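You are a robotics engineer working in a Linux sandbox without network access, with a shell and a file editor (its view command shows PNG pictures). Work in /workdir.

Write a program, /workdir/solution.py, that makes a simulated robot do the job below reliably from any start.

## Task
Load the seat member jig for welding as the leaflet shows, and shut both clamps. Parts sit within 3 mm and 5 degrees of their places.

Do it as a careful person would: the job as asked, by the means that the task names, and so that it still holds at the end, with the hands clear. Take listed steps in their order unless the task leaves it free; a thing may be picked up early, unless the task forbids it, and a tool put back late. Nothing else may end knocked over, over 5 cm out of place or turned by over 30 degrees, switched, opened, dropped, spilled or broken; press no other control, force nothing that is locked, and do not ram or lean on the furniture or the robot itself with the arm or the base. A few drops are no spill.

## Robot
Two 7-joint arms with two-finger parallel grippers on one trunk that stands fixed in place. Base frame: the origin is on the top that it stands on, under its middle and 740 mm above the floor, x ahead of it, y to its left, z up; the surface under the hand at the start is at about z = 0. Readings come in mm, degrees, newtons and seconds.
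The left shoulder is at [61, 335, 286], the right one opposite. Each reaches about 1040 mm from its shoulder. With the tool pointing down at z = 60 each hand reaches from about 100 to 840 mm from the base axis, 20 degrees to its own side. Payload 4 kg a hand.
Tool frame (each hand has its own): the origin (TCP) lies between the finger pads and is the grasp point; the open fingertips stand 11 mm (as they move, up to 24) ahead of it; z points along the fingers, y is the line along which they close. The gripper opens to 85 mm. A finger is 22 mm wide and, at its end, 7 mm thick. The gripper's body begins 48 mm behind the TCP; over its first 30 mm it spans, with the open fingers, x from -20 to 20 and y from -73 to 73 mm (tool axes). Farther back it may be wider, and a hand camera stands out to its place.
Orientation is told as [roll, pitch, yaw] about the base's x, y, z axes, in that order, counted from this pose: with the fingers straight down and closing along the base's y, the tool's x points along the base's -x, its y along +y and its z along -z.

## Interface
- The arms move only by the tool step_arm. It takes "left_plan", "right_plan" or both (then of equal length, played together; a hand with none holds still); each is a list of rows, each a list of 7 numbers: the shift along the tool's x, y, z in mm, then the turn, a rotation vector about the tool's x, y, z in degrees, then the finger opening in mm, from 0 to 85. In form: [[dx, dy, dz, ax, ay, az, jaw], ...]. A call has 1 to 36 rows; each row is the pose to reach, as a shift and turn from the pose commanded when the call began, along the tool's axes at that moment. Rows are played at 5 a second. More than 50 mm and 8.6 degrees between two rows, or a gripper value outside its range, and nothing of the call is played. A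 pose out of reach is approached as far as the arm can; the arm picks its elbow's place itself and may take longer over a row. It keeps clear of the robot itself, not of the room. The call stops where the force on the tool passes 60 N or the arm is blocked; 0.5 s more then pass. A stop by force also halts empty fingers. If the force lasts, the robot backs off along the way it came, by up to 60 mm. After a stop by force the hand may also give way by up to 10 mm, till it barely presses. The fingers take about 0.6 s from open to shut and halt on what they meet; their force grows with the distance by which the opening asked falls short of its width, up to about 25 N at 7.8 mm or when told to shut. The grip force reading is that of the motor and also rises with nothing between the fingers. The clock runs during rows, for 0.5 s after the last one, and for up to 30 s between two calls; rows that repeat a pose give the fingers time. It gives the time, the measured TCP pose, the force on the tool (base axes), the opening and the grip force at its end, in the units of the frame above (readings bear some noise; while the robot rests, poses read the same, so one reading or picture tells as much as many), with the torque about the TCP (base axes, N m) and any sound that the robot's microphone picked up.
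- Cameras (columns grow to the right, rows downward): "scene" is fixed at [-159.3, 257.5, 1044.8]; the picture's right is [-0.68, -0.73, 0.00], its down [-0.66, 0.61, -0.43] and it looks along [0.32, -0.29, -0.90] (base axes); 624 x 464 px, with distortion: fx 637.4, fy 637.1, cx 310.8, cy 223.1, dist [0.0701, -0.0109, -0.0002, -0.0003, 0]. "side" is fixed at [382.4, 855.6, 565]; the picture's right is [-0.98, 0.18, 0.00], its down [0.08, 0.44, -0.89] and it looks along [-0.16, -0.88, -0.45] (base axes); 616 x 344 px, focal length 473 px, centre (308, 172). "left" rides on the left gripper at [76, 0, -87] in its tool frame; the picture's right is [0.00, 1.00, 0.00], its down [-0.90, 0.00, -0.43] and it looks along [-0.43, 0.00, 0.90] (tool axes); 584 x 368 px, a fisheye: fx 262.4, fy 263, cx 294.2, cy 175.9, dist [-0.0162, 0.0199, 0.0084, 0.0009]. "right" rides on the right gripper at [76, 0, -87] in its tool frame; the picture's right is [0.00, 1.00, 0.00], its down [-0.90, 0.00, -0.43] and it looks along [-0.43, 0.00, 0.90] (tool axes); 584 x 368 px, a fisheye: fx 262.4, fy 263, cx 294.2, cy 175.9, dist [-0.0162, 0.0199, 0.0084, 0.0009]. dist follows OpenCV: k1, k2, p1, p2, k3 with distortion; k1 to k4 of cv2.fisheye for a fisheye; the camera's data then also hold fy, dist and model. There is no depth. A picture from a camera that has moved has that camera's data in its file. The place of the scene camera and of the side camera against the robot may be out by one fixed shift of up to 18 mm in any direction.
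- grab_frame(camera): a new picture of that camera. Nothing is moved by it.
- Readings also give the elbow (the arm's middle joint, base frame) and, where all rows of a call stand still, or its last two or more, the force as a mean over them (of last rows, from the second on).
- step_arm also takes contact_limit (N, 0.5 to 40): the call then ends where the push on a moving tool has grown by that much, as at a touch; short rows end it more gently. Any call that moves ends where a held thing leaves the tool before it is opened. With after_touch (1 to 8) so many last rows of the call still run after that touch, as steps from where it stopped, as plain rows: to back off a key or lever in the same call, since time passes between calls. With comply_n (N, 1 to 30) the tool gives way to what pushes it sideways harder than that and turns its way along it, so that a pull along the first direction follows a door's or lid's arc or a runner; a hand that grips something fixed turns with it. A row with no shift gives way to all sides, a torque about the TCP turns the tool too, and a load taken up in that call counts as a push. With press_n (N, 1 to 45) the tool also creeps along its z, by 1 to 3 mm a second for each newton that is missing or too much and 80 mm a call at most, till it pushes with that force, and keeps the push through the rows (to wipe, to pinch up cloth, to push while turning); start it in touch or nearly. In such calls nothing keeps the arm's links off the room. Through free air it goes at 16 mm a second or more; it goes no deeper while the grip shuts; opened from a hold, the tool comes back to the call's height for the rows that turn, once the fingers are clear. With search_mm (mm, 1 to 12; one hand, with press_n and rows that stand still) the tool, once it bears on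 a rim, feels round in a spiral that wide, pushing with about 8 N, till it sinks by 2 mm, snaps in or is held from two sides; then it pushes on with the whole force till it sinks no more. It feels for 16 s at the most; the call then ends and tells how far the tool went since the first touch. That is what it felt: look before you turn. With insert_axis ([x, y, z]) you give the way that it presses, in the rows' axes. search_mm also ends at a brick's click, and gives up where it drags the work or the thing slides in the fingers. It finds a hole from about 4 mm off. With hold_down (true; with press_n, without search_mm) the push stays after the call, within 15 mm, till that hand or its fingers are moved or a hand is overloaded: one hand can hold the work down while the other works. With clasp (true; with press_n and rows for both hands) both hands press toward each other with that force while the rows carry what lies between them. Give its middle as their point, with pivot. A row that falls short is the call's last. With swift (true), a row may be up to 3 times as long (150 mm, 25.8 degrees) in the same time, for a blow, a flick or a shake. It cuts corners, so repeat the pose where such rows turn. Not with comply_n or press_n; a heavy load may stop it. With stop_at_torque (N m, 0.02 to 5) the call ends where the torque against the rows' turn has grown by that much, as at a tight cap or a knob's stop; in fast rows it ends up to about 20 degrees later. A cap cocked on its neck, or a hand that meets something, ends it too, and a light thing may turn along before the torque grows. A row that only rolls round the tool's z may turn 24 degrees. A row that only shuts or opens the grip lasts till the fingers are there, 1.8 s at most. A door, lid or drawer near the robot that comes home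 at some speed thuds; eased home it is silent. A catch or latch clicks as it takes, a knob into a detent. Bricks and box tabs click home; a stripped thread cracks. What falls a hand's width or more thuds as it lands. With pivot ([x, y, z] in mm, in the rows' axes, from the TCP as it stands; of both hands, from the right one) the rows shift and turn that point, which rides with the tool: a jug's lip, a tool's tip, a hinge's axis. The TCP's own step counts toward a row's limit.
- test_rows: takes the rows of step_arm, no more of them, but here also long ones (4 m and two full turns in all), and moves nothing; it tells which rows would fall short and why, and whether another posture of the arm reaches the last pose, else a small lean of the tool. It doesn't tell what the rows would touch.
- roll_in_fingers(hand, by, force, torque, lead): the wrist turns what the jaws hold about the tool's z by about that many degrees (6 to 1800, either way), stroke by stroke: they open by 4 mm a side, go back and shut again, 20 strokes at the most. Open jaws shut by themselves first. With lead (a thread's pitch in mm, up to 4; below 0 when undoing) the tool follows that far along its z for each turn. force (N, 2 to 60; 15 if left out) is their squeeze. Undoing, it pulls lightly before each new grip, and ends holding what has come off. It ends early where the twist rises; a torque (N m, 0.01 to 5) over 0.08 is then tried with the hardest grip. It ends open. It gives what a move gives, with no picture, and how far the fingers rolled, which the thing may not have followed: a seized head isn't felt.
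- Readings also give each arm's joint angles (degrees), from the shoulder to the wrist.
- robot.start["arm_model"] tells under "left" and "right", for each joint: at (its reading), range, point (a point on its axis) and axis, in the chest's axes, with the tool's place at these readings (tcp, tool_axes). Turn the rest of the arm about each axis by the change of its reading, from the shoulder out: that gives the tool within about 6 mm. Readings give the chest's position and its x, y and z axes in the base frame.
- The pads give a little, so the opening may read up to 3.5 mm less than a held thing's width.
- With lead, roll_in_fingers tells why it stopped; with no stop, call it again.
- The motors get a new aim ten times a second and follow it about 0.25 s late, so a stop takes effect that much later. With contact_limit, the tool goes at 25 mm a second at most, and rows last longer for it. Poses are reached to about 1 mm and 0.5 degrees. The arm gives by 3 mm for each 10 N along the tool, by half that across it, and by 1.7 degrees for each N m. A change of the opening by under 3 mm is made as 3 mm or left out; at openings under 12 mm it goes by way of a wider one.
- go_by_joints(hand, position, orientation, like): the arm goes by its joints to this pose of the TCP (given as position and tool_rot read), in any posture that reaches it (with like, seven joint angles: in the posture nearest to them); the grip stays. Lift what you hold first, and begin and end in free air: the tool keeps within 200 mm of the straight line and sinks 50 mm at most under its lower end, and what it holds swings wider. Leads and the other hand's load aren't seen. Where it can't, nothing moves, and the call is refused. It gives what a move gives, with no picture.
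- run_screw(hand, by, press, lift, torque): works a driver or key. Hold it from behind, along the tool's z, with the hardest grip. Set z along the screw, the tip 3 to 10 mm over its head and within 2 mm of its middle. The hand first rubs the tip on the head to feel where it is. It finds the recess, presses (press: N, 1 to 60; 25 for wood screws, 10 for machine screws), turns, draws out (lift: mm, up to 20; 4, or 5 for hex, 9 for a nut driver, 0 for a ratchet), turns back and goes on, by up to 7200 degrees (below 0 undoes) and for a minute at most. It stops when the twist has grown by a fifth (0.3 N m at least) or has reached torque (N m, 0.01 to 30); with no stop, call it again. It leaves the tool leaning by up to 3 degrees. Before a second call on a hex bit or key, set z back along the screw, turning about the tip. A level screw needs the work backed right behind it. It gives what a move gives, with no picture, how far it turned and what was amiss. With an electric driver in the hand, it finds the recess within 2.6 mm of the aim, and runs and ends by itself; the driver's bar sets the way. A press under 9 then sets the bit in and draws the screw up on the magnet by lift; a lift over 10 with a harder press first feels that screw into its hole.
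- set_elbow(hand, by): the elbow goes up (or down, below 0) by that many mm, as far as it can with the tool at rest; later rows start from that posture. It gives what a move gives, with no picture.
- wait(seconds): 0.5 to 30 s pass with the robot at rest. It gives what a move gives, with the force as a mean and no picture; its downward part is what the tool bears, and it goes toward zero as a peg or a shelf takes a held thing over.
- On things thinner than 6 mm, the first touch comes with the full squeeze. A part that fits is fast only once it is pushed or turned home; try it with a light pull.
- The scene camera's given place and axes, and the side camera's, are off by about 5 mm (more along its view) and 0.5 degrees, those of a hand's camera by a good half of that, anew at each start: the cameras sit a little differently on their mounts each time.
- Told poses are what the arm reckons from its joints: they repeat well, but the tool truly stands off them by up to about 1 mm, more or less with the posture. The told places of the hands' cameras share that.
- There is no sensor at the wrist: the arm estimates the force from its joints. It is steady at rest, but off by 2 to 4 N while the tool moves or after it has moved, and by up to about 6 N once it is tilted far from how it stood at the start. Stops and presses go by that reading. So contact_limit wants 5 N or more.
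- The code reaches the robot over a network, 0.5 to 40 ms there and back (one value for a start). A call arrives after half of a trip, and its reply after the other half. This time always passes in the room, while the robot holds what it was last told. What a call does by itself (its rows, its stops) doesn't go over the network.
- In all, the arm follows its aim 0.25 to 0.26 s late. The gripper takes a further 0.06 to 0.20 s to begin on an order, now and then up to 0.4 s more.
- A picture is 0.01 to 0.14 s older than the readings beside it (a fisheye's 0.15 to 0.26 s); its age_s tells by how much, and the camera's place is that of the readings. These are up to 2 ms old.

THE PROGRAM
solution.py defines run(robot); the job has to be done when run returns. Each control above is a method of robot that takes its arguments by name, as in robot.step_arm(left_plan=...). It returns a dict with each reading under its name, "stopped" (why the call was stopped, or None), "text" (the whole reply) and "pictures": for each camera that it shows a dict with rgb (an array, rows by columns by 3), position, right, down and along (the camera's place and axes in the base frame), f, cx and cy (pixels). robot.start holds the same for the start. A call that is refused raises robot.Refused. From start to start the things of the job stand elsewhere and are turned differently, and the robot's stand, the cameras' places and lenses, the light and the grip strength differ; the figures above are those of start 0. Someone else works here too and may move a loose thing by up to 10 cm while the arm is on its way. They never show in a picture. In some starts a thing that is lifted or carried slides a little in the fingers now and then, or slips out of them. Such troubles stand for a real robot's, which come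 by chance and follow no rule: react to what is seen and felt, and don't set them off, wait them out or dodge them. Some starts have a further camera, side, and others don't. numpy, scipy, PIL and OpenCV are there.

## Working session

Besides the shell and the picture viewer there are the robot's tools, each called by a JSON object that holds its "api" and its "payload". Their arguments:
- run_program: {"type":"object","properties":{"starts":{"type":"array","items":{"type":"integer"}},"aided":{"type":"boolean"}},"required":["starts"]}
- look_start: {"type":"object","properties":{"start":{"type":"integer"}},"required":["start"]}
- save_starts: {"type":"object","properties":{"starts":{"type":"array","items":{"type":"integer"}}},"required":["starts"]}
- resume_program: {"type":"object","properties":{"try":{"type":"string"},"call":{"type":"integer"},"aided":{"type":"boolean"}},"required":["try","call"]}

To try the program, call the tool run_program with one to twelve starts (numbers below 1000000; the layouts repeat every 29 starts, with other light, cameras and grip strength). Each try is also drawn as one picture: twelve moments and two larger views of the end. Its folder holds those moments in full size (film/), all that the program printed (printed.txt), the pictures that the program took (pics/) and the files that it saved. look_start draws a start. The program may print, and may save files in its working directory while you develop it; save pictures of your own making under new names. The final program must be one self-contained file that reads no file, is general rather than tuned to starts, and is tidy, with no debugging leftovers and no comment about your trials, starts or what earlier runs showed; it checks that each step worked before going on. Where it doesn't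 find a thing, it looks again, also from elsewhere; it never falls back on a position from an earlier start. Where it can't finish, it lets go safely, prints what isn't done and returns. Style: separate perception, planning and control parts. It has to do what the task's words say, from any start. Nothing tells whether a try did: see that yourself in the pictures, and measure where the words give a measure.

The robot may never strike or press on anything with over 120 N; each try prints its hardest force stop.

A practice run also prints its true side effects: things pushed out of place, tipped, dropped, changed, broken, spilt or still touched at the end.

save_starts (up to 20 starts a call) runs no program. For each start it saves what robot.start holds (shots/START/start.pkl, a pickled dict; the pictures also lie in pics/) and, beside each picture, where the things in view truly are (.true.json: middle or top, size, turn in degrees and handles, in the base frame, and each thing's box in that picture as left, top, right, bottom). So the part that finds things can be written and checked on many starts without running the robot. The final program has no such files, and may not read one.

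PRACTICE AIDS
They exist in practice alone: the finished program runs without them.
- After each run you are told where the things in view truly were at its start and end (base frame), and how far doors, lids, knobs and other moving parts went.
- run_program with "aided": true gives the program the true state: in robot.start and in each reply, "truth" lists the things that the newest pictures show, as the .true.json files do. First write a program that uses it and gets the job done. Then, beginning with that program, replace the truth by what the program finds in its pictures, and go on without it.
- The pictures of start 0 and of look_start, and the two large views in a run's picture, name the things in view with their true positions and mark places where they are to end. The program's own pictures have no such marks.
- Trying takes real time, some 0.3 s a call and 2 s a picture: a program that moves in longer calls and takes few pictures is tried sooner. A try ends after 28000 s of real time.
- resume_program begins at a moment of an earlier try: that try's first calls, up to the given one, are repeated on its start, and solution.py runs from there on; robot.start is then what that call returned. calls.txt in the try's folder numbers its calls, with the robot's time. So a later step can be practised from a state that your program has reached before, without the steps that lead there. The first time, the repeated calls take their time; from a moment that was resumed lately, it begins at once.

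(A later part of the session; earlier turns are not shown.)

```bash
cd /workdir; cat dev/b2_parts.py dev/b3_room.py dev/b4_scene.py dev/c1_routes.py
```

```text
class Plan:
    """A level patch of cells, on which views and shapes are laid out as seen from an eye."""

    def __init__(self, centre, half, step, z):
        self.step, self.z, self.size = step, z, 2 * int(half / step) + 1
        self.corner = np.asarray(centre[:2]) - step * (self.size // 2)
        self.cells = level_grid(self.corner, (self.size, self.size), step, z)

    def shadow(self, shape, frame, eye):
        """1 on the cells that the eye sees in line with the shape."""
        mask = np.zeros((self.size, self.size), np.uint8)
        for solid in shape.solids:
            sight = transform(frame, solid.corners) - eye
            spots = eye[:2] + sight[:, :2] * (self.z - eye[2]) / np.minimum(sight[:, 2:], -10)
            cv2.fillConvexPoly(mask, cv2.convexHull(np.int32(8 * (spots - self.corner) / self.step)), 1, shift=3)
        return mask

    def evidence(self, view, known):
        """1 where the view shows a thing, -1 where it shows bare table; and where it can tell."""
        pixels = view.project(self.cells)
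        told = sample(view.usable, pixels)
        for shape, frame in known:
            told *= 1 - cv2.dilate(self.shadow(shape, frame, view.eye), np.ones((3, 3)))
        return (1 - 2 * sample(view.bare, pixels)) * told, told


def match_silhouettes(plan, layers, kind, lie, count):
    """The best few rough poses of a part on the plan. layers pairs each eye with its evidence."""
    centre = plan.cells[plan.size // 2, plan.size // 2]
    radius = kind.shape.radius
    stamp = Plan(centre, 1.15 * radius + 4 * plan.step, plan.step, plan.z)
    yaws = np.linspace(0, kind.period if lie == UPRIGHT else 360, int(kind.period * radius / plan.step / 90) + 4,
                       endpoint=False)
    scores = np.zeros((len(yaws), plan.size, plan.size), np.float32)
    for score, yaw in zip(scores, yaws):
        for eye, evidence in layers:
            body = stamp.shadow(kind.shape, kind.resting(lie, *centre[:2], yaw), eye)
            inner, outer = body - cv2.erode(body, np.ones((5, 5))), cv2.dilate(body, np.ones((5, 5))) - body
            kernel = 0.2 * body / body.sum() + 0.3 * inner / inner.sum() - 0.5 * outer / max(outer.sum(), 1)
            score += cv2.filter2D(evidence, -1, kernel.astype(np.float32), borderType=cv2.BORDER_CONSTANT)
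    width = max(3, int(radius / plan.step / 2))
    peaks = np.argwhere((scores == ndimage.maximum_filter(scores, (len(yaws) // 8 + 2, width, width), mode="wrap"))
                        & (scores > 0.25 * len(layers)))
    peaks = peaks[np.argsort(-scores[tuple(peaks.T)])[:count]]
    return [(scores[k, row, column] / len(layers), kind.resting(lie, *plan.cells[row, column, :2], yaws[k]))
            for k, row, column in peaks]


def best_views(views, point, known, count):
    """The views that show a place most sharply and from above."""
    def merit(view):
        clear = all(shape.ray_entry(transform(inverse(frame), view.eye), transform(inverse(frame), point[None]))[0] > 1
                    for shape, frame in known)
        around = point + np.array([direction(angle) for angle in range(0, 360, 45)]) * 25
        return clear * view.sees(around).mean() ** 2 * unit(view.eye - point)[2] ** 2 / view.pixel_size(point)
    merits = np.array([merit(view) for view in views])
    return [views[k] for k in np.argsort(-merits)[:count] if merits[k] > 0.3 * merits.max()]


def has_its_colour(views, kind, frame):
    """Whether the thing at this pose is golden or grey, as its kind should be."""
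    points = transform(frame, 0.7 * (kind.shape.points - kind.shape.middle) + kind.shape.middle)
    colours = np.vstack([sample(view.rgb, view.project(points))[view.sees(points)] for view in views])
    if not len(colours):
        return False
    red, green, blue = np.log(colours + 20).T
    golden = np.mean((red - blue > 0.35) & (green - blue > 0.25))
    coloured = np.mean(abs(red - blue) > 0.45)
    return golden > 0.3 if kind.golden else coloured < 0.4


SURE = 0.5


@dataclass(eq=False)
class Sighting:
    """A part that was seen lying on the table, and how well it fitted the pictures."""
    kind: Kind
    lie: tuple
    frame: np.ndarray
    score: float

    @property
    def middle(self):
        return transform(self.frame, self.kind.shape.middle)


def inspect_place(views, kind, lie, centre, spread, known):
    """The best fit of a part that lies within spread of a place; None if there is none."""
    height = transform(kind.resting(lie, 0, 0, 0), kind.shape.middle)[2]
    views = best_views(views, np.r_[centre[:2], height], known, 4)
    if not views:
        return None
    plan = Plan(centre, spread + 1.2 * kind.shape.radius, 0.7 + kind.shape.radius / 45, height)
    layers = [(view.eye, plan.evidence(view, known)[0]) for view in views]
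    sightings = []
    for match, rough in match_silhouettes(plan, layers, kind, lie, 1 + 3 * kind.period // 360):
        frame = fit_shape(views, kind.shape, rough, (5, 3, 2, 2), hiders=known)
        if has_its_colour(views, kind, frame):
            support = edge_support(views, kind.shape, frame, known)
            sightings.append(Sighting(kind, lie, frame, 0.35 * match + 0.65 * support))
    return max(sightings, key=lambda sighting: sighting.score, default=None)


def find_parts(views, kind, lies, centre, spread, known, wanted=1):
    """Up to so many parts of a kind that the views show on the table within spread of a place."""
    plan = Plan(centre, spread + kind.shape.radius, 2 + kind.shape.radius / 40, 5.0)
    total, weight = np.zeros((2, plan.size, plan.size), np.float32)
    for view in views:
        evidence, told = plan.evidence(view, known)
        sight = view.eye - plan.cells
        trust = np.float32((sight[..., 2] / np.linalg.norm(sight, axis=2)) ** 4 * view.lens["f"] / sight[..., 2])
        total += trust * evidence
        weight += trust * told
    overhead = [(np.r_[centre[:2], 1e5], total / (weight + 0.02))]
    places, sightings = [], []
    roughs = [found for lie in lies for found in match_silhouettes(plan, overhead, kind, lie, 60)]
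    for _, rough in sorted(roughs, key=lambda found: -found[0]):
        place = transform(rough, kind.shape.middle)
        taken = places + [sighting.middle for sighting in sightings]
        if np.linalg.norm((place - centre)[:2]) > spread or any(np.linalg.norm(place - other) < 20 for other in taken):
            continue
        places.append(place)
        fits = filter(None, (inspect_place(views, kind, lie, place, 20, known) for lie in lies))
        best = max(fits, key=lambda sighting: sighting.score, default=None)
        if best and best.score > SURE and all(np.linalg.norm(best.middle - other.middle) > 15 for other in sightings):
            sightings.append(best)
        if len(sightings) == wanted or len(places) == wanted + 5:
            break
    return sightings


def confirm_part(view, part, known):
    """The part's pose from close by, if it still lies where it was seen; else None."""
    frame = fit_shape([view], part.kind.shape, part.frame, (8, 5, 3, 2), hiders=known)
    distance, angle = separation(part.frame, frame)
    in_place = distance < 6 and angle < 10 and edge_support([view], part.kind.shape, frame, known) > 0.42
    return frame if in_place else None


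IN_FINGERS = np.array([6.0, 0.4, 6.0, 0.7, 8.0, 0.7])
ON_PINS = np.array([3.0, 3.0, 3.0, 3.0, 3.0, 10.0])


def fit_held(view, kind, held, known):
    """A held part's pose in the tool's frame, where it may have slid or tipped; and the fit's support."""
    fits = []
    for x, z, tip in itertools.product((0, -5, 5), (0, 5), (0, -8, 8)):
        guess = view.tool @ twist((x, 0, z, 0, tip, 0)) @ held
        frame = fit_shape([view], kind.shape, guess, (7, 4, 3, 2), IN_FINGERS, view.tool, known)
        fits.append((edge_support([view], kind.shape, frame, known), inverse(view.tool) @ frame))
        if fits[0][0] > 0.75:
            break
    support, held = max(fits, key=lambda fit: fit[0])
    return held, support


class Room:
    """How high things may stand over each cell of the table, carved out of the pictures.

    Where a camera sees bare table, the whole ray is free. What no ray has freed counts
    as taken, up to the height above which nothing on the table reaches.
    """
    STEP, CEILING = 5.0, 280.0
    CORNER, SIZE = np.array([-250.0, -850.0]), (260, 350)

    def __init__(self):
        self.cells = level_grid(self.CORNER, self.SIZE, self.STEP)
        self.heights = np.full(self.cells.shape[:2], self.CEILING)
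        self._field = None

    def carve(self, view):
        free = cv2.erode(((view.bare > 0.85) * view.usable).astype(np.float32), np.ones((2, 2)))
        for z in np.arange(0, min(self.CEILING, view.eye[2] - 40), 10.0):
            taken = self.heights > z
            seen = sample(free, view.project(self.cells[taken] + z * UP)) > 0.9
            self.heights[taken] = np.where(seen, z, self.heights[taken])
        self._field = None

    def hand_over(self, shape, frame, margin):
        """Free the cells under a thing that is known by its shape from now on."""
        outline = (transform(frame, shape.corners)[:, :2] - self.CORNER) / self.STEP
        covered = np.zeros(self.heights.shape, np.uint8)
        cv2.fillConvexPoly(covered, cv2.convexHull(np.round(outline).astype(np.int32)), 1)
        self.heights[ndimage.distance_transform_edt(covered == 0) * self.STEP <= margin] = 0
        self._field = None

    def distance(self, points):
        """From each point to the nearest thing that is known only by its height."""
        if self._field is None:
            heights = ndimage.grey_opening(self.heights, size=3)
            levels = np.arange(0, self.CEILING + 60, self.STEP)
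            free = levels[:, None, None] >= heights
            self._field = (ndimage.distance_transform_edt(free) * self.STEP - self.STEP / 2).astype(np.float32)
        index = np.c_[points[:, 2], points[:, 1] - self.CORNER[1], points[:, 0] - self.CORNER[0]] / self.STEP
        return ndimage.map_coordinates(self._field, index.T, order=1, mode="nearest")


class Scene:
    """What is known of the work place: the jig, its clamps, the parts and the room."""

    def __init__(self, scene_camera):
        self.trunk = trunk_shape(scene_camera)
        self.room = Room()
        self.jig = None
        self.clamps = dict.fromkeys(CLAMP_SIDES, CLAMP_OPEN)
        self.loose, self.seated = [], {}
        self.jig_views = []

    def lever(self, clamp):
        return lever_pose(self.jig, CLAMP_SIDES[clamp], self.clamps[clamp])

    def on_jig(self, without=None):
        """The levers and the seated parts, as pairs of shape and pose."""
        return ([(LEVER, self.lever(clamp)) for clamp in self.clamps if clamp != without]
                + [(seat.kind.shape, frame) for seat, frame in self.seated.items() if seat is not without])

    def known(self, without=None):
        """All things that are known by their shapes, apart from one sighting, seat or clamp."""
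        things = [(self.trunk, np.eye(4))]
        if self.jig is not None:
            things += [(JIG, self.jig)] + self.on_jig(without)
        return things + [(part.kind.shape, part.frame) for part in self.loose if part is not without]

    def space(self, without=None):
        return Space(self.room, self.known(without))

    def find_jig(self, views):
        """Look for the jig in these views; tells whether it was found."""
        self.jig = spot_jig(views)
        if self.jig is None:
            return False
        self.jig_views = []
        self.refine_jig(views, (10, 8, 6, 4, 3, 2))
        if edge_support(views, JIG, self.jig, self.on_jig()) < 0.45:
            self.jig = None
            return False
        for shape, frame in [(JIG, self.jig), (Shape(self.trunk.solids[:3]), np.eye(4))] + self.on_jig():
            self.room.hand_over(shape, frame, 15)
        return True

    def refine_jig(self, views, reaches=(5, 4, 3, 2, 2)):
        """Fit the jig, and the cameras' mounts with it, to these views and to the earlier ones."""
        self.jig_views += views
        cameras = tuple({view.camera: None for view in self.jig_views})
        self.jig = fit_shape(self.jig_views, JIG, self.jig, reaches, hiders=self.on_jig(), calibrate=cameras)

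    def add_loose(self, parts):
        for part in parts:
            self.loose.append(part)
            self.room.hand_over(part.kind.shape, part.frame, 15)

    def lacking(self, kind):
        """How many parts of a kind are neither seated nor seen on the table."""
        return (sum(seat.kind is kind and seat not in self.seated for seat in SEATS)
                - sum(part.kind is kind for part in self.loose))

    def find_lacking(self, views, any_lie=False):
        centre = transform(self.jig, (-40, -80, 0))
        for kind in (CHANNEL, BRIDGE, ANGLE, NUT):
            for lies in (kind.lies[:1], kind.lies[1:])[:1 + any_lie]:
                if self.lacking(kind) > 0:
                    self.add_loose(find_parts(views, kind, lies, centre, 500, self.known(), self.lacking(kind)))


# =============================================================================
# Planning: reach, clearance, routes, viewpoints and grasps
# =============================================================================
# A stance is a tool's position and orientation as six numbers. Its yaw isn't wrapped,
# so it also tells how far the wrist is wound. A path is an array of stances.

def tools_along(path):
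    tools = np.tile(np.eye(4), (len(path), 1, 1))
    tools[:, :3, :3] = Rotation.from_euler("xyz", path[:, 3:], degrees=True).as_matrix()
    tools[:, :3, 3] = path[:, :3]
    return tools @ FINGERS_DOWN


def subdivide(path, mm, degrees):
    """The same path in steps of at most this length and angle."""
    pieces = [path[:1]]
    for a, b in zip(path, path[1:]):
        count = max(np.linalg.norm(b[:3] - a[:3]) / mm, np.linalg.norm(b[3:] - a[3:]) / degrees)
        pieces.append(np.linspace(a, b, int(np.ceil(count)) + 1)[1:])
    return np.vstack(pieces)


class Reach:
    """An arm's proportions, and what it reaches with its elbow up."""

    def __init__(self, start, hand):
        model = start["arm_model"][hand]
        points = np.array(start["chest position"]) + np.array(model["point"]) @ np.array(start["chest axes"])
        self.shoulder = np.r_[points[0, :2], points[1, 2]]
        self.upper_arm = np.linalg.norm(points[3] - points[1])
        self.forearm = np.linalg.norm(points[5] - points[3])
        self.hand_length = np.linalg.norm(np.subtract(model["tcp"], model["point"][5]))
        self.roll_sense = np.sign(np.array(model["axis"][6]) @ np.array(model["tool_axes"][2]))
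        self.outward = np.sign(self.shoulder[1])

    def stance(self, tool, wrist_angle=0.0):
        """The tool's stance with the wrist's last joint as near as can be to wrist_angle."""
        wrist = tool[:3, 3] - self.hand_length * tool[:3, 2]
        natural = heading(wrist - self.shoulder) + 180 - self.roll_sense * wrist_angle
        roll, pitch, yaw = tool_rpy(tool)
        return np.r_[tool[:3, 3], roll, pitch, natural + wrap(yaw - natural)]

    def posture(self, tools):
        """For each tool pose: the elbow, the wrist, how far it is wound, and the degrees to spare."""
        along = tools[:, :3, 2]
        wrist = tools[:, :3, 3] - self.hand_length * along
        span = np.linalg.norm(wrist - self.shoulder, axis=1)
        toward = unit(wrist - self.shoulder)
        sideways = unit(np.cross(UP, toward))
        foot = (span ** 2 + self.upper_arm ** 2 - self.forearm ** 2) / (2 * span)
        rise = np.sqrt(np.maximum(self.upper_arm ** 2 - foot ** 2, 0))
        elbow = self.shoulder + foot[:, None] * toward + rise[:, None] * np.cross(toward, sideways)
        lower = unit(wrist - elbow)
        angle = lambda a, b: np.degrees(np.arccos(np.clip(np.sum(a * b, 1), -1, 1)))
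        bend, flex = angle(unit(elbow - self.shoulder), lower), angle(lower, along)
        hinge = unit(np.cross(lower, along))
        hinge *= np.where(np.sum(hinge * sideways, 1) < 0, -1, 1)[:, None]
        ahead = -tools[:, :3, 0]
        wound = np.degrees(np.arctan2(np.sum(ahead * hinge, 1), -np.sum(ahead * np.cross(along, hinge), 1)))
        spare = np.min([143 - bend, bend - 15, 112 - flex, flex - 8, 163 - abs(wound)], 0)
        return elbow, wrist, wound, np.where(span < self.upper_arm + self.forearm, spare, -90)

    def spare(self, *tools):
        return self.posture(np.array(tools))[3].min()

    def can_follow(self, path):
        """Whether the whole path is in reach, apart from a beginning that leads into it."""
        _, _, wound, spare = self.posture(tools_along(subdivide(path, 20, 6)))
        first = np.argmax(spare > 0)
        return bool(first < 6 and np.all(spare[first:] > 0) and np.all(abs(np.diff(wound[first:])) < 250))

    def parked(self):
        """Where the hand waits, off to its own side, while the other one works."""
        azimuth = 70 * self.outward
        return tool_pose(np.r_[self.shoulder[:2], 380] + 330 * direction(azimuth), (0, 0, azimuth + 180))


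@lru_cache(maxsize=None)
def gripper_points(opening):
    """Points on the gripper, and the clearance that each should keep."""
    points, margins = [], []
    for solid, margin in gripper_solids(opening):
        spacing = 4.0 if margin <= 1 else 2.2 * margin
        lower, upper = np.split(solid.corners, 2)
        middle = Solid(np.vstack([lower + (upper - lower) * k for k in (0.33, 0.67)]))
        points.append(np.vstack([solid.edge_points(spacing), middle.edge_points(2 * spacing)]))
        margins.append(np.full(len(points[-1]), margin))
    points, unique = np.unique(np.vstack(points).round(1), axis=0, return_index=True)
    return points, np.concatenate(margins)[unique]


@dataclass
class Load:
    """A held part, and its pose in the tool's frame."""
    kind: Kind
    held: np.ndarray


class Space:
    """The room and the things known by their shapes, for telling how clear a hand stays."""

    def __init__(self, room, things):
        self.room, self.things = room, things

    def adding(self, shape, frame):
        return Space(self.room, self.things + [(shape, frame)])

    def distance(self, points, within=25.0):
        result = self.room.distance(points) - 3
        for shape, frame in self.things:
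            result = np.minimum(result, shape.distance(transform(inverse(frame), points), within))
        return result

    def hand_clearance(self, tools, opening):
        points, margins = gripper_points(round(opening))
        placed = np.vstack([transform(tool, points) for tool in tools])
        margins = np.tile(margins, len(tools))
        over_table = (placed[:, 2] - margins).min()
        return float((self.distance(placed) - margins).min() if over_table > 0 else over_table - 2)

    def forearm_clearance(self, reach, tools):
        elbow, wrist, _, _ = reach.posture(np.array(tools))
        return float(self.distance(np.linspace(wrist, elbow, 12).reshape(-1, 3), 80.0).min() - 52)

    def load_clearance(self, tools, load):
        points = transform(load.held, load.kind.shape.points[::3])
        placed = np.vstack([transform(tool, points) for tool in tools])
        return float(min(self.distance(placed).min(), placed[:, 2].min()))

    def in_sight(self, eye, point):
        """Whether nothing stands between an eye and a point."""
        ray = np.linspace(point + 25 * unit(eye - point), eye, 50)
        return self.distance(ray).min() > 0


def waypoints(reach, start, goal):
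    """The stances that a route may pass: its ends, above its ends, and round the arm's shoulder."""
    levels = (100, 150, 210, 330)
    stances = [np.r_[end[:2], z, end[3:]] for end in (start, goal) for z in levels if z > end[2] + 10]
    for radius, azimuth, z in itertools.product((320, 450, 580), range(-100, 101, 25), levels):
        place = np.r_[reach.shoulder[:2], z] + radius * direction(azimuth)
        stances += [np.r_[place, turn] for turn in (start[3:], goal[3:], (0, 0, azimuth + 180))]
    stances = np.array(stances)
    return np.vstack([start, goal, stances[reach.posture(tools_along(stances))[3] > 6]])


def routes(reach, space, start, goal, opening, load=None):
    """Clear ways from one stance to another, the shortest first; a load is carried low."""
    def clearance(path):
        tools = tools_along(subdivide(path, 15, 6))
        carried = np.inf if load is None else space.load_clearance(tools, load) - 10
        return min(space.hand_clearance(tools, opening) - 4, space.forearm_clearance(reach, tools), carried)

    stances = waypoints(reach, start, goal)
    at_ends = [min(0.0, clearance(end[None]) - 0.5) for end in (start, goal)]
    steps = stances[:, None] - stances
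    lengths = np.linalg.norm(steps[..., :3], axis=2) + 1.5 * np.linalg.norm(steps[..., 3:], axis=2)
    costs = 60 + lengths * (1 if load is None else 1 + (stances[:, None, 2] + stances[:, 2]) / 300)

    @lru_cache(maxsize=None)
    def is_clear(*legs):
        path = stances[list(legs)]
        return reach.can_follow(path) and clearance(path) >= min([0.0] + [at_ends[k] for k in legs if k < 2])

    for _ in range(400):
        totals, before = csgraph.dijkstra(costs, indices=0, return_predecessors=True)
        if np.isinf(totals[1]):
            return
        way = [1]
        while way[0]:
            way.insert(0, before[way[0]])
        blocked = [k for k in way[1:-1] if not is_clear(k)]
        costs[blocked, :] = costs[:, blocked] = np.inf
        if not blocked:
            legs = list(zip(way, way[1:]))
            barred = next((leg for leg in legs if not is_clear(*leg)), None)
            if barred is None:
                yield stances[way]
            costs[barred or max(legs, key=lambda leg: lengths[leg])] = np.inf


def viewpoints(reach, space, point, distance, now, facing=None, avoid=()):
    """Tool poses from which the hand's camera sees a point from about this far, the handiest first.

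    facing asks for a yaw or its opposite; avoid lists eyes that have had their look.
    """
    options = []
    for yaw, tilt, stretch in itertools.product(range(0, 360, 15), (0, -15, 15, -30, 30), (1.0, 1.25, 1.6)):
        tool = tool_pose((0, 0, 0), (0, tilt, yaw))
        tool[:3, 3] = point - tool[:3, :3] @ (45 - 0.15 * stretch * distance, 0, stretch * distance - 87)
        eye = transform(tool, (76, 0, -87))
        cost = abs(tilt) / 10 + 6 * (stretch - 1) + abs(reach.stance(tool)[5] - now[5]) / 120
        if facing is not None:
            cost += abs(wrap(2 * (yaw - facing))) / 20
        cost += sum(8 * np.exp(-(np.linalg.norm(eye - other) / 110) ** 2) for other in avoid)
        options.append((cost, tool, eye))
    spare = reach.posture(np.array([tool for _, tool, _ in options]))[3]
    for cost, tool, eye in sorted(itertools.compress(options, spare > 4), key=lambda option: option[0]):
        if space.hand_clearance([tool], JAW_OPEN) > 8 and (space.in_sight(eye, point) or tool[2, 3] > Room.CEILING):
            yield tool
```

```bash
cd /workdir; cat dev/c2_grasps.py dev/c3_clamps.py dev/d_control.py
```

```text
MAX_TILT = 58.0
HOVER = 55.0
TIGHTEST = -0.9


def holds(kind, frame, goal):
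    """Ways to hold a part on its way from one pose to another, as (cost, grip, its pose in the tool)."""
    ups = np.array([frame[2, :3], goal[2, :3]])
    for grip in kind.grips:
        axis, low, high = np.eye(3)[grip.axis], np.array(grip.low, float), np.array(grip.high, float)
        if abs(ups @ axis).max() > 0.35:
            continue
        centre, size = (low + high) / 2, (high - low) * (1 - axis)
        face = np.array(list(itertools.product(*(np.arange(0.5 - side / 2, side / 2) if side else [0.0]
                                                 for side in size))))
        tip, shifts = fingertip_reach(grip.width), np.arange(-18.0, 18.1, 1.5)
        for turn, lift in itertools.product(range(0, 360, 6), (2.0, 4.5, 8.0, 15.0)):
            z = Rotation.from_rotvec(turn * axis, degrees=True).apply(-UP)
            x = np.cross(axis, z)
            tilts = np.degrees(np.arccos(np.clip(-ups @ z, -1, 1)))
            if tilts.max() > MAX_TILT:
                continue
            depths = np.min([(abs(up) @ size / 2 - lift + up @ x * shifts - abs(up @ x) * PAD_HALF_WIDTH) / -(up @ z)
                             for up in ups], 0)
            covered = (abs(face @ x - shifts[:, None]) < PAD_HALF_WIDTH) & (face @ z < depths[:, None])
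            area = covered.sum(1) + 1e-3
            off_centre = np.linalg.norm(np.cross(covered @ face / area[:, None], ups[1]), axis=1)
            costs = 250 / area + off_centre / 2
            best = costs.argmin()
            if area[best] < 35:
                continue
            for sense in (1, -1):
                tool = np.eye(4)
                tool[:3] = np.column_stack([sense * x, sense * axis, z,
                                            centre + shifts[best] * x + (depths[best] - tip) * z])
                yield costs[best] + grip.penalty + tilts.mean() / 9 + lift / 8, grip, inverse(tool)


def between(first, second, count=6):
    """Tool poses on a straight line, all turned like the first."""
    return [shifted(first, share * (second - first)[:3, 3]) for share in np.linspace(0, 1, count)]


@dataclass
class Transfer:
    """How a part gets from where it lies to a goal. The hand comes from hover and leaves by lifted."""
    load: Load
    grip: Grip
    goal: np.ndarray
    gap: float
    hover: np.ndarray
    pick: np.ndarray
    lifted: np.ndarray
    above: np.ndarray
    place: np.ndarray


def release_opening(grip):
    return max(grip.width + 7, 13.0)


def placing_clearance(space, load, grip, goal, height):
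    """How clear the hand stays as it lowers a part to its goal, lets go and rises again."""
    place = goal @ inverse(load.held)
    tools = between(place, shifted(place, height * UP), 4)
    return min(space.hand_clearance(tools, grip.width),
               space.adding(load.kind.shape, goal).hand_clearance(tools, release_opening(grip)))


def picking_ways(space, kind, frame, held, pick, width):
    """Clear ways to come down on a part and lift it, as (cost, gap between the fingers, hover pose)."""
    with_part = space.adding(kind.shape, frame)
    gaps = [min(width + slack, JAW_OPEN) for slack in (22, 12)]
    if max(with_part.hand_clearance([pick], gap) for gap in gaps) < TIGHTEST:
        return
    for way in [UP] if -pick[2, 2] > 0.999 else [-pick[:3, 2], UP]:
        hover = shifted(pick, HOVER * way)
        lifting = between(pick, shifted(hover, 5 * UP))
        if space.load_clearance(lifting[1:], Load(kind, held)) > 1:
            shut = space.hand_clearance(lifting, width)
            for extra, gap in zip((0, 2), gaps):
                clearance = min(shut, with_part.hand_clearance(between(pick, hover), gap))
                if clearance >= TIGHTEST:
                    yield extra + max(0, 4 - clearance) + 6 * max(0, -clearance), gap, hover


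def transfers(reach, space, kind, frame, goals, height, wound_now, skews=(0,)):
    """An arm's ways to take a part to one of the goals from height above, as (cost, transfer), best first.

    skews lists by how much the fingers may stand askew to the part's faces.
    """
    def strain(spare):
        return np.where(spare > 1, np.maximum(0, 14 - spare) / 3, np.inf)

    def placings(grip, held):
        for goal in goals:
            place = goal @ inverse(held)
            _, _, wound, spare = reach.posture(np.array([place, shifted(place, height * UP)]))
            if spare.min() > 1 and space.forearm_clearance(reach, [place]) > 0:
                clearance = placing_clearance(space, Load(kind, held), grip, goal, height)
                if clearance >= 0:
                    yield strain(spare.min()) + max(0, 1.5 - clearance), wound[0], goal, place

    middle, order, queue, places = pose(transform(frame, kind.shape.middle)), itertools.count(), [], {}
    turned = np.array([middle @ pose(rpy=(0, 0, skew)) @ inverse(middle) @ frame for skew in skews])
    for cost, grip, held in holds(kind, frame, goals[0]):
        picks = turned @ inverse(held)
        _, _, wounds, spares = reach.posture(picks)
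        for skew, pick, wound, extra in zip(skews, picks, wounds, strain(spares)):
            extra += min(abs(skew), 15) / 5 + abs(wound - wound_now) / 300
            heapq.heappush(queue, (cost + extra, next(order), (grip, held, skew, pick, wound)))
    while queue and np.isfinite(queue[0][0]):
        cost, _, entry = heapq.heappop(queue)
        if isinstance(entry, Transfer):
            yield cost, entry
            continue
        grip, held, skew, pick, wound = entry
        ways = picking_ways(space, kind, frame, held, pick, grip.width * abs(direction(skew)).sum())
        way = min((way for way in ways if reach.spare(way[2]) > 1), key=lambda way: way[0], default=None)
        if way is None or space.forearm_clearance(reach, [pick]) < 0:
            continue
        if id(held) not in places:
            places[id(held)] = held, list(placings(grip, held))
        for extra, place_wound, goal, place in places[id(held)][1]:
            transfer = Transfer(Load(kind, held), grip, goal, way[1], way[2], pick, shifted(way[2], 5 * UP),
                                shifted(place, height * UP), place)
            heapq.heappush(queue, (cost + way[0] + extra + abs(place_wound - wound) / 150, next(order), transfer))


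def free_spots(space, reaches, jig, kind, frame):
    """Places before the jig with room to set a part down and take it anew, the handiest first."""
    spots = transform(jig, level_grid((-360, -280), (37, 10), 20.0, 4.0).reshape(-1, 3))
    room = np.min([space.distance(spots + z * UP, 200.0) for z in (0, 60)], 0) - kind.shape.radius
    spare = np.max([reach.posture(np.array([tool_pose(spot + 25 * UP, (0, 0, heading(reach.shoulder - spot)))
                                            for spot in spots]))[3] for reach in reaches], 0)
    costs = np.linalg.norm(spots - frame[:3, 3], axis=1) / 50 + np.maximum(60 - room, 0) / 6 + np.maximum(20 - spare, 0) / 3
    chosen = []
    for k in np.argsort(costs):
        if room[k] > -0.4 * kind.shape.radius and spots[k, 0] > 60 and all(np.linalg.norm(spots[k] - other) > 70 for other in chosen):
            chosen.append(spots[k])
    return chosen


HANDLE_GRIP, HANDLE_GAP = 78.0, 42.0


@dataclass
class Stroke:
    """How a hand swings a clamp's handle: it grips along the pivot's axis, and leans less or more on the way."""
    mount: np.ndarray
    start: float
    leans: tuple
    turn: int

    def tool(self, angle):
        lean = np.interp(angle, (0, self.start), self.leans[::-1])
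        tool = self.mount @ pose(rpy=(0, lean, 0)) @ pose(rpy=(0, 0, self.turn)) @ FINGERS_DOWN
        tool[:3, 3] = transform(self.mount @ pose(rpy=(0, angle, 0)), HANDLE_GRIP * UP) - 11 * tool[:3, 2]
        return tool

    def backed_off(self, angle):
        tool = self.tool(angle)
        return shifted(tool, -HOVER * tool[:3, 2])

    def path(self, reach, first, last):
        angles = np.linspace(first, last, int(abs(first - last) / 4) + 2)
        path = np.array([reach.stance(self.tool(angle)) for angle in angles])
        path[:, 5] = np.unwrap(path[:, 5], period=360)
        return path


def strokes(reach, space, mount, start):
    """An arm's ways to swing a handle from this angle till it is shut, as (cost, stroke), best first."""
    options, angles = [], np.linspace(start, 0, 7)
    for first, last, turn in itertools.product(range(-40, 41, 10), range(-40, 41, 10), (0, 180)):
        stroke = Stroke(mount, start, (first, last), turn)
        tools = [stroke.backed_off(start)] + [stroke.tool(angle) for angle in angles] + [stroke.backed_off(0)]
        _, _, wound, spare = reach.posture(np.array(tools))
        if spare.min() > 1 and abs(np.diff(wound)).max() < 90:
            cost = (abs(first - 10) + abs(last) + max(0, last - first)) / 10 + max(0, 14 - spare.min()) / 3
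            options.append((cost + abs(wound).max() / 150, stroke, tools))
    for cost, stroke, tools in sorted(options, key=lambda option: option[0]):
        levers = [mount @ pose(rpy=(0, angle, 0)) for angle in (start, *angles, 0)]
        if space.forearm_clearance(reach, tools) > 0 and all(
                space.adding(LEVER, lever).hand_clearance([tool], HANDLE_GAP) > 0 for tool, lever in zip(tools, levers)):
            yield cost, stroke


# =============================================================================
# Control: moving the arms and working the grippers
# =============================================================================

class Setback(Exception):
    """A step didn't work out; the job may try it again."""


class Body:
    """The robot: its latest readings, its cameras and its two arms."""

    def __init__(self, robot):
        self.robot, self.readings = robot, robot.start
        self.mounts = {}
        self.arms = {hand: Arm(self, hand) for hand in HANDS}

    def call(self, control, **arguments):
        """Use a control that moves or waits; returns why it was stopped, if it was."""
        try:
            self.readings = getattr(self.robot, control)(**arguments)
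        except self.robot.Refused as refusal:
            raise Setback(f"{control} was refused: {refusal}") from refusal
        return self.readings["stopped"]

    def view(self, camera, picture=None):
        if picture is None:
            picture = self.robot.grab_frame(camera=camera)["pictures"][camera]
        if camera in HANDS:
            return View(camera, picture, self.mounts, self.arms[camera].tool, self.arms[camera].width)
        return View(camera, picture, self.mounts)


class Arm:
    """One arm with its gripper. aim is the pose that it was last told to take."""

    MAX_ROWS = 36

    def __init__(self, body, hand):
        self.body, self.hand = body, hand
        self.reach = Reach(body.readings, hand)
        self.aim = self.tool
        self.opening = float(np.clip(self.width, 0, JAW_OPEN))

    def _read(self, name):
        return np.array(self.body.readings[f"{self.hand}_{name}"], float)

    @property
    def tool(self):
        return tool_pose(self._read("position"), self._read("tool_rot"))

    @property
    def stance(self):
        return self.reach.stance(self.aim, self._read("joint angles")[6])

    @property
    def wound(self):
        return float(self.reach.posture(self.aim[None])[2][0])

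    @property
    def width(self):
        return float(self._read("gripper_width"))

    @property
    def force(self):
        return self._read("ft_force")

    def _rows(self, tools):
        """Rows that lead through these poses, with turns that run on past half a circle."""
        rows, last = [], np.zeros(3)
        for tool in tools:
            row = twist_of(inverse(self.aim) @ tool)
            other_way = row[3:] - 360 * unit(row[3:])
            last = min((row[3:], other_way), key=lambda turn: np.linalg.norm(turn - last))
            rows.append([round(float(value), 3) for value in (*row[:3], *last, self.opening)])
        return {f"{self.hand}_plan": rows}

    def _play(self, tools, **options):
        stopped = self.body.call("step_arm", **self._rows(tools), **options)
        distance, angle = separation(tools[-1], self.tool)
        if stopped or distance > 5 or angle > 2.5:
            self.aim = self.tool
            return stopped or "the arm fell short"
        lag = twist_of(inverse(tools[-1]) @ self.tool)
        self.aim = tools[-1] @ twist(lag * (0.0 if options else 0.25))
        return None

    def would_reach(self, path):
        """Ask the robot whether it can follow this path."""
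        path = subdivide(path, 400, 45)[1:]
        if not len(path):
            return True
        path = path[np.unique(np.linspace(0, len(path) - 1, self.MAX_ROWS).round().astype(int))]
        try:
            return "every row is in reach" in self.body.robot.test_rows(**self._rows(tools_along(path)))["text"]
        except self.body.robot.Refused:
            return False

    def follow(self, path, pace=40.0, **options):
        """Go along a path at up to pace mm a row, easing in and out; returns why it stopped, if it did."""
        fine = subdivide(path, pace / 8, min(7.0, 1.5 + pace / 6) / 8)
        marks = [0]
        while marks[-1] < len(fine) - 1:
            left = len(fine) - 1 - marks[-1]
            marks.append(marks[-1] + min(8, 2 + marks[-1], 2 + left // 3, left))
        tools = list(tools_along(fine[marks[1:] or marks]))
        while tools:
            count = next((k for k, tool in enumerate(tools) if separation(self.aim, tool)[1] > 160), len(tools))
            count = min(count, self.MAX_ROWS)
            stopped = self._play(tools[:count], **options)
            if stopped:
                return stopped
            tools = tools[count:]
        return None

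    def line_to(self, tool, pace=40.0, **options):
        start = self.stance
        goal = np.r_[tool[:3, 3], start[3:] + wrap(tool_rpy(tool) - start[3:])]
        return self.follow(np.array([start, goal]), pace, **options)

    def travel(self, route, pace=40.0):
        for leg in zip(route, route[1:]):
            stopped = self.follow(np.array(leg), pace)
            if stopped:
                raise Setback(f"the {self.hand} hand was stopped on its way: {stopped}")

    def set_jaws(self, opening):
        self.opening = float(np.clip(opening, 0, JAW_OPEN))
        self._play([self.aim] * 2)

    def settle(self):
        self.body.call("wait", seconds=0.5)

    def raise_elbow(self):
        """Bring the elbow back up where it has drifted to one side."""
        highest = self.reach.posture(self.tool[None])[0][0]
        elbow = self._read("elbow")
        if np.linalg.norm(highest - elbow) > 70:
            self.body.call("set_elbow", hand=self.hand, by=float(highest[2] - elbow[2] + 5))
            self.aim = self.tool
```

```bash
cd /workdir; cat dev/e_job.py dev/z_debug.py dev/lg.py dev/build.sh dev/t6.py
```

```text
# =============================================================================
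# The job
# =============================================================================

# Places in the jig's frame that are looked at, to see the table all round it.
SURVEY = ((-270, 20), (-270, -180), (0, -200), (220, -180), (220, 10), (-30, -20))
SAFE_HEIGHT = 340.0


class Job:
    def __init__(self, robot):
        self.body = Body(robot)
        self.start_pictures = robot.start["pictures"]
        self.scene = Scene(np.array(self.start_pictures["scene"]["position"], float))
        self.parked, self.calibrated = set(), set()

    # ----- getting about

    def go(self, arm, tool, space=None, load=None):
        """Take a clear route to a pose; tells whether there was one."""
        space = space or self.scene.space()
        opening = arm.opening if load is None else arm.width
        for route in itertools.islice(routes(arm.reach, space, arm.stance, arm.reach.stance(tool), opening, load), 3):
            if arm.would_reach(route):
                arm.travel(route, 40.0 if load is None else 25.0)
                return True
        return False

    def park(self, arm):
        if arm.hand not in self.parked and self.go(arm, arm.reach.parked()):
            self.parked.add(arm.hand)

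    def use(self, hand):
        """Get the other arm out of the way, and return this one."""
        for arm in self.body.arms.values():
            if arm.hand != hand:
                self.park(arm)
        self.parked.discard(hand)
        return self.body.arms[hand]

    def nearest_hand(self, point):
        return min(HANDS, key=lambda hand: np.linalg.norm((self.body.arms[hand].reach.shoulder - point)[:2]))

    # ----- looking

    def look(self, arm):
        arm.settle()
        return self.body.view(arm.hand)

    def look_at(self, arm, point, distance, facing=None, avoid=()):
        """Bring the hand's camera to where it sees a point; None if it can't get there."""
        for tool in itertools.islice(viewpoints(arm.reach, self.scene.space(), point, distance, arm.stance,
                                                facing, avoid), 12):
            if self.go(arm, tool):
                arm.raise_elbow()
                return self.look(arm)
        return None

    def calibrate(self, arm):
        """Show the jig to the hand's camera from three sides, to learn how the camera sits."""
        if arm.hand in self.calibrated:
            return
        self.calibrated.add(arm.hand)
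        rings = []
        for along, across in itertools.product(range(-240, 241, 30), (0, -60, -120)):
            point = transform(self.scene.jig, (along, across, 200))
            outward = heading(point - arm.reach.shoulder)
            tools = [tool_pose(point + 20 * direction(outward + turn), (0, 0, outward + turn)) for turn in (70, 180, 290)]
            rings.append((np.hypot(along, across) + 30 * max(0, 8 - arm.reach.spare(*tools)), tools))
        tools = min(rings, key=lambda ring: ring[0])[1]
        if abs(arm.reach.stance(tools[0])[5] - arm.stance[5]) > abs(arm.reach.stance(tools[-1])[5] - arm.stance[5]):
            tools.reverse()
        views = [self.look(arm) for tool in tools if self.go(arm, tool)]
        self.scene.refine_jig(views, (8, 5, 4, 3, 2, 2))
        return views

    def survey(self):
        """Find the jig, the parts and the free room."""
        views = [self.body.view(camera, self.start_pictures[camera]) for camera in ("scene", *HANDS)]
        for arm in self.body.arms.values():
            if arm.aim[2, 3] < SAFE_HEIGHT:
                arm.line_to(shifted(arm.aim, (SAFE_HEIGHT - arm.aim[2, 3]) * UP))
        if not self.scene.find_jig(views):
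            raise Setback("the jig wasn't found")
        points = [transform(self.scene.jig, (*place, 0)) for place in SURVEY]
        for hand in HANDS:
            mine = [point for point in points if self.nearest_hand(point) == hand]
            if mine:
                arm = self.use(hand)
                found = [self.look_at(arm, point, 410, heading(self.scene.jig[:3, 1])) for point in mine]
                found = [view for view in found if view]
                self.scene.refine_jig(found)
                for view in found:
                    self.scene.room.carve(view)
                views += found + self.calibrate(arm)
        for view in views:
            self.scene.room.carve(view)
        self.scene.find_lacking(views)

    # ----- moving parts

    def approach(self, part, goals, height, skews=(0,)):
        """Bring a hand over a part, ready to take it to one of the goals; None if no hand can."""
        space, plans = self.scene.space(part), []
        for arm in self.body.arms.values():
            options = transfers(arm.reach, space, part.kind, part.frame, goals, height, arm.wound, skews)
            first = next(options, None)
            if first:
                extra = 2 * (arm.hand in self.parked) + 4 * (arm.hand not in self.calibrated)
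                plans.append((first[0] + extra, arm.hand, itertools.chain([first], options)))
        for _, hand, options in sorted(plans):
            arm, tried = self.use(hand), []
            self.calibrate(arm)
            for _, transfer in options:
                if len(tried) == 8:
                    break
                if any(separation(transfer.pick, other.pick)[1] + separation(transfer.place, other.place)[1] < 15
                       for other in tried):
                    continue
                tried.append(transfer)
                hover, above = arm.reach.stance(transfer.hover), arm.reach.stance(transfer.above)
                pick, lifted = (np.r_[tool[:3, 3], hover[3:]] for tool in (transfer.pick, transfer.lifted))
                coming = next(routes(arm.reach, self.scene.space(), arm.stance, hover, transfer.gap), None)
                carrying = next(routes(arm.reach, space, lifted, above, transfer.grip.width, transfer.load), None)
                if coming is None or carrying is None:
                    continue
                if arm.would_reach(np.vstack([coming, pick, carrying, np.r_[transfer.place[:3, 3], above[3:]]])):
                    arm.opening = transfer.gap
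                    arm.travel(coming)
                    return arm, transfer
        return None

    def take(self, part, goals, height, skews=(0,)):
        """Pick a part up; returns the arm and its transfer, or None if no hand can."""
        found = self.approach(part, goals, height, skews)
        if found is None:
            return None
        arm, transfer = found
        frame = confirm_part(self.look(arm), part, self.scene.known(part))
        if frame is None:
            self.scene.loose.remove(part)
            raise Setback(f"the {part.kind.name} is no longer where it was")
        change, part.frame = frame @ inverse(part.frame), frame
        arm.line_to(change @ transfer.hover, 10)
        if arm.line_to(change @ transfer.pick, 5, contact_limit=10):
            raise Setback("the fingers met something on their way down")
        self.scene.loose.remove(part)
        held = inverse(arm.tool) @ part.frame
        arm.set_jaws(0)
        transfer.load.held[[0, 2], 3] = held[[0, 2], 3]
        if arm.line_to(shifted(arm.aim, 5 * UP), 4) or arm.line_to(change @ transfer.lifted, 12):
            raise Setback("lifting was stopped")
        self.check_load(arm, transfer.load)
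        return arm, transfer

    def check_load(self, arm, load):
        """See how the part sits in the fingers now; returns the view."""
        view = self.look(arm)
        load.held, support = fit_held(view, load.kind, load.held, [])
        if support < 0.3:
            raise Setback("the part isn't in the fingers")
        return view

    def insert(self, arm, transfer, seat):
        load = transfer.load
        if not self.go(arm, shifted(transfer.goal, (seat.entry + 12) * UP) @ inverse(load.held), load=load):
            raise Setback("no way to the jig")
        self.check_load(arm, load)
        place = transfer.goal @ inverse(load.held)
        arm.line_to(shifted(place, (seat.entry + 4) * UP), 6)
        stopped = arm.line_to(shifted(place, -1 * UP), 3, contact_limit=12)
        self.look(arm)
        arm.set_jaws(release_opening(transfer.grip))
        arm.line_to(shifted(arm.aim, (seat.entry + 25) * UP), 10)
        self.look(arm)
        self.scene.seated[seat] = self.scene.jig @ seat.place

    def search(self, kind, place):
        """Look for a part round the place where it was last known to be."""
        views = []
        arm = self.use(next((hand for hand in HANDS if hand not in self.parked), "left"))
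        for _ in range(3):
            view = self.look_at(arm, place * (1, 1, 0), 330, avoid=[view.eye for view in views])
            if view:
                views.append(view)
                self.scene.add_loose(find_parts(views, kind, kind.lies, place, 200, self.scene.known()))
                if self.scene.lacking(kind) <= 0:
                    return

    def load(self, seat):
        goals = seat.kind.twins(self.scene.jig @ seat.place)
        for _ in range(4):
            for part in [part for part in self.scene.loose if part.kind is seat.kind]:
                try:
                    taken = self.take(part, goals, seat.entry + 12)
                    if taken:
                        return self.insert(*taken, seat)
                except Setback as setback:
                    print(setback)
                    arm = self.body.arms[next(hand for hand in HANDS if hand not in self.parked)]
                    place = arm.tool[:3, 3]
                    arm.set_jaws(JAW_OPEN if arm.aim[2, 3] > 90 else arm.opening + 8)
                    arm.line_to(shifted(arm.aim, 60 * UP))
                    self.search(seat.kind, place)
                    break
        raise Setback("no grasp")

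    def shut(self, clamp):
        mount, plans = self.scene.jig @ clamp_mount(CLAMP_SIDES[clamp]), []
        for arm in self.body.arms.values():
            options = strokes(arm.reach, self.scene.space(clamp), mount, self.scene.clamps[clamp])
            first = next(options, None)
            if first:
                plans.append((first[0] + 2 * (arm.hand in self.parked), arm.hand, first[1]))
        _, hand, stroke = min(plans)
        print(hand, stroke.leans, stroke.turn)
        arm = self.use(hand)
        arm.opening = HANDLE_GAP
        self.go(arm, stroke.backed_off(95))
        self.look(arm)
        arm.line_to(stroke.tool(95), 5, contact_limit=10)
        arm.set_jaws(0)
        angles = [95, 90, 75, 60, 45, 30, 20, 14, 10, 7, 4, 2, 0, -2, -4]
        for a, b in zip(angles, angles[1:]):
            stopped = arm.follow(stroke.path(arm.reach, a, b), 5, contact_limit=40)
            view = self.look(arm)
            print(b, inverse(mount)[:3, :3] @ arm.force, [(t["name"][:3], t["now"]) for t in _LOG[-1]["truth"] if "now" in t])
            if stopped:
                break
        arm.set_jaws(HANDLE_GAP)
        arm.line_to(stroke.backed_off(0), 10)
        self.scene.clamps[clamp] = 0.0
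        self.look(arm)


def run(robot):
    job = Job(robot)
    job.survey()
    for seat in SEATS:
        job.load(seat)
    for clamp in CLAMP_SIDES:
        job.shut(clamp)
    job.look_at(job.use("left"), job.scene.jig[:3, 3], 300)


# ---------------- development logging (not part of the final program)
import pickle, sys, time, traceback
np.set_printoptions(precision=1, suppress=True, linewidth=200)
_LOG=[];_run=run;_J={}
def _stack():
    f=sys._getframe(2);n=[]
    while f:
        if f.f_code.co_name not in('call','_play','follow','wrapped','run','<module>','<listcomp>','view','_view','look','<lambda>') and 'self' in f.f_locals and type(f.f_locals['self']).__name__ in('Job','Arm'): n.append(f.f_code.co_name)
        f=f.f_back
    return '/'.join(n[::-1])
_oview=Body.view
def _view(self,camera,picture=None):
    tr=None
    if picture is None:
        r=self.robot.grab_frame(camera=camera);picture=r['pictures'][camera];tr=r.get('truth');tr=tr['things'] if isinstance(tr,dict) else tr
    v=_oview(self,camera,picture);v.n=len(_LOG)
    pic=dict(picture);pic['rgb']=cv2.imencode('.png',picture['rgb'])[1]
    sc=_J['job'].scene if 'job' in _J else None
    _LOG.append(dict(cam=camera,tag=_stack(),pic=pic,tool=v.tool,width=self.arms[camera].width if camera in HANDS else None,truth=tr,mounts={k:m.copy() for k,m in self.mounts.items()},jig=sc and sc.jig,t=self.readings['t'],seated=sc and {s.name:f for s,f in sc.seated.items()},clamps=sc and dict(sc.clamps),loose=sc and [(p.kind.name,p.frame) for p in sc.loose]))
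    return v
Body.view=_view
_ocall=Body.call
def _call(self,control,**a):
    s=_ocall(self,control,**a);r=self.readings
    h='left' if 'left_plan' in a else 'right' if 'right_plan' in a else a.get('hand')
    st=_stack();extra=[l for l in str(r.get('text','')).split('\n') if 'sound' in l.lower() or 'click' in l or 'thud' in l]
    if s or extra or (h and (st.endswith('set_jaws') or len(a)>1)):
        print(f"  t={r['t']:.0f} {st} {h} {[k for k in a if not k.endswith('plan')]}",*([np.array(r[h+'_position']),np.array(r[h+'_tool_rot']),'F',np.array(r[h+'_ft_force']),'w',r[h+'_gripper_width']] if h else []),(s or '')[:110],*[e[:150] for e in extra])
    return s
Body.call=_call
_ofit=fit_held
def fit_held(view,kind,held,*a,**k):
    r=_ofit(view,kind,held,*a,**k);_LOG[view.n].update(kind=kind.name,held0=held.copy(),held1=r[0].copy())
    print(f'  #{view.n} held {kind.name} change',twist_of(r[0]@inverse(held)),'support',np.round(r[1],2));return r
_ocon=confirm_part
def confirm_part(view,part,known):
    r=_ocon(view,part,known);f=fit_shape([view],part.kind.shape,part.frame,(8,5,3,2),hiders=known)
    print(f'  #{view.n} confirm {part.kind.name}',twist_of(inverse(part.frame)@f),round(edge_support([view],part.kind.shape,f,known),2));_LOG[view.n].update(kind=part.kind.name,seen=f)
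    return r
_owr=Arm.would_reach
def _wr(self,path):
    r=_owr(self,path)
    if not r: print('  unreachable',_stack(),self.hand,path[-1].round())
    return r
Arm.would_reach=_wr
_oinit=Job.__init__
def _init(self,robot): _oinit(self,robot);_J['job']=self
Job.__init__=_init
def run(robot):
    t=time.process_time()
    try: _run(robot)
    except Exception: traceback.print_exc(file=sys.stdout)
    finally: pickle.dump(_LOG,open('log.pkl','wb'));print('cpu',round(time.process_time()-t))
import sys,time;sys.path.insert(0,'/workdir/dev')
from util import *
import subprocess
subprocess.run('cd /workdir/dev; cat a_models.py b1_views.py b2_parts.py b3_room.py b4_scene.py c1_routes.py c2_grasps.py $(ls c3_*.py 2>/dev/null) d_control.py e_job.py > core.py',shell=True)
exec(open('/workdir/dev/core.py').read())
np.set_printoptions(precision=2,suppress=True,linewidth=200)
KINDS={k.name:k for k in (CHANNEL,NUT,ANGLE,BRIDGE)}
def getlog(run):
    L=pickle.load(open(run if run.endswith('.pkl') else f'/workdir/runs/{run}/log.pkl','rb'))
    for l in L: l['pic']['rgb']=cv2.imdecode(l['pic']['rgb'],1)
    return L
def mkview(l,mounts=None): return View(l['cam'],l['pic'],l['mounts'] if mounts is None else mounts,l['tool'],l['width'] or 85)
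def draw(v,things,z=2,crop=None,text=''):
    im=cv2.resize(gam(v.rgb.astype(np.uint8)[:,:,::-1],.75),None,fx=z,fy=z,interpolation=cv2.INTER_CUBIC)
    for (shape,f),c in zip(things,[(0,0,255),(255,0,255),(0,255,255),(255,255,0)]*3):
        P=transform(f,shape.points[shape.outline(transform(inverse(f),v.eye))])
        for p in v.project(P): cv2.circle(im,tuple(((p+.5)*z*8-4).astype(int)),7,c,-1,cv2.LINE_AA,3)
    if crop is not None:
        c,hw,hh=crop;u=((v.project(c)+.5)*z).astype(int);pad=2000
        im=np.pad(im,((hh,hh),(hw,hw),(0,0)))[np.clip(u[1],0,im.shape[0]):,np.clip(u[0],0,im.shape[1]):][:2*hh,:2*hw].copy()
    cv2.putText(im,text,(5,15),0,.5,(0,255,255));return im
def things_of(l):
    T=l['truth'] or [];return T['things'] if isinstance(T,dict) else T
if __name__=='__main__':
    L=getlog(sys.argv[1]);ims=[];z=float(sys.argv[2])
    for n in map(int,sys.argv[3:]):
        l=L[n];v=mkview(l);th=[]
        if 'seen' in l: th.append((KINDS[l['kind']].shape,l['seen']))
        if 'held1' in l: th.append((KINDS[l['kind']].shape,l['tool']@l['held1']))
        ims.append(draw(v,th,z,text=f"#{n} {l['tag']}"))
    cv2.imwrite('/workdir/pics/a.png',tile(ims,max(1,int(1800/584/z))))
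#!/bin/bash
cd /workdir/dev; cat a_models.py b1_views.py b2_parts.py b3_room.py b4_scene.py c1_routes.py c2_grasps.py $(ls c3_*.py 2>/dev/null) d_control.py e_job.py > core.py
cat core.py "$@" > ../solution.py; python -c "import ast;ast.parse(open('../solution.py').read())"; wc -l core.py
import sys;sys.path.insert(0,'dev')
exec(open('dev/t3.py').read().split("\nif __name__")[0]+open('dev/c1_routes.py').read()+open('dev/c2_grasps.py').read())
for s in map(int,sys.argv[1:]):
    V,j=load(s);st=start(s);known=[(JIG,j)]+[(LEVER,lever_pose(j,k,95)) for k in(-1,1)]+[(trunk_shape(V[0].eye),np.eye(4))]
    room=Room()
    for v in V: room.carve(v)
    loose=[];R={h:Reach(st,h) for h in HANDS}
    for kind in (CHANNEL,NUT,ANGLE,BRIDGE): loose+=find_parts(V,kind,[UPRIGHT],transform(j,(-40,-80,0)),500,known,2 if kind is NUT else 1)
    for sh,f in known[:3]+[(g.kind.shape,g.frame) for g in loose]: room.hand_over(sh,f,15)
    room.hand_over(Shape(known[3][0].solids[:3]),np.eye(4),15)
    def show(name,goals,height,skews=(0,)):
        ok=False
        for h in HANDS:
            r=R[h];t=time.time()
            c,o=next(transfers(r,space,g.kind,g.frame,goals,height,0,skews),(None,None))
            if o is None: continue
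            t1=time.time()-t;ok=True
            way=next(routes(r,space,r.stance(o.lifted),r.stance(o.above),o.grip.width,o.load),None)
            print(s,name,h,round(c,1),'axis',o.grip.axis,'gap',round(o.gap),r.stance(o.pick).round(),r.stance(o.place).round(),'route',None if way is None else (len(way),round(way[:,2].max())),round(t1,1),round(time.time()-t-t1,1))
        return ok
    for seat in SEATS:
        g=loose.pop(0);space=Space(room,known+[(o.kind.shape,o.frame) for o in loose]);goal=j@seat.place
        if not show(seat.name,g.kind.twins(goal),seat.entry+12):
            for spot in free_spots(space,R.values(),j,g.kind,g.frame)[:2]:
                print('spot',spot.round())
                show(' DOWN',[g.kind.resting(UPRIGHT,*spot[:2],y) for y in range(0,360,45)],25,range(-36,46,9))
        known=known+[(g.kind.shape,goal)]
```

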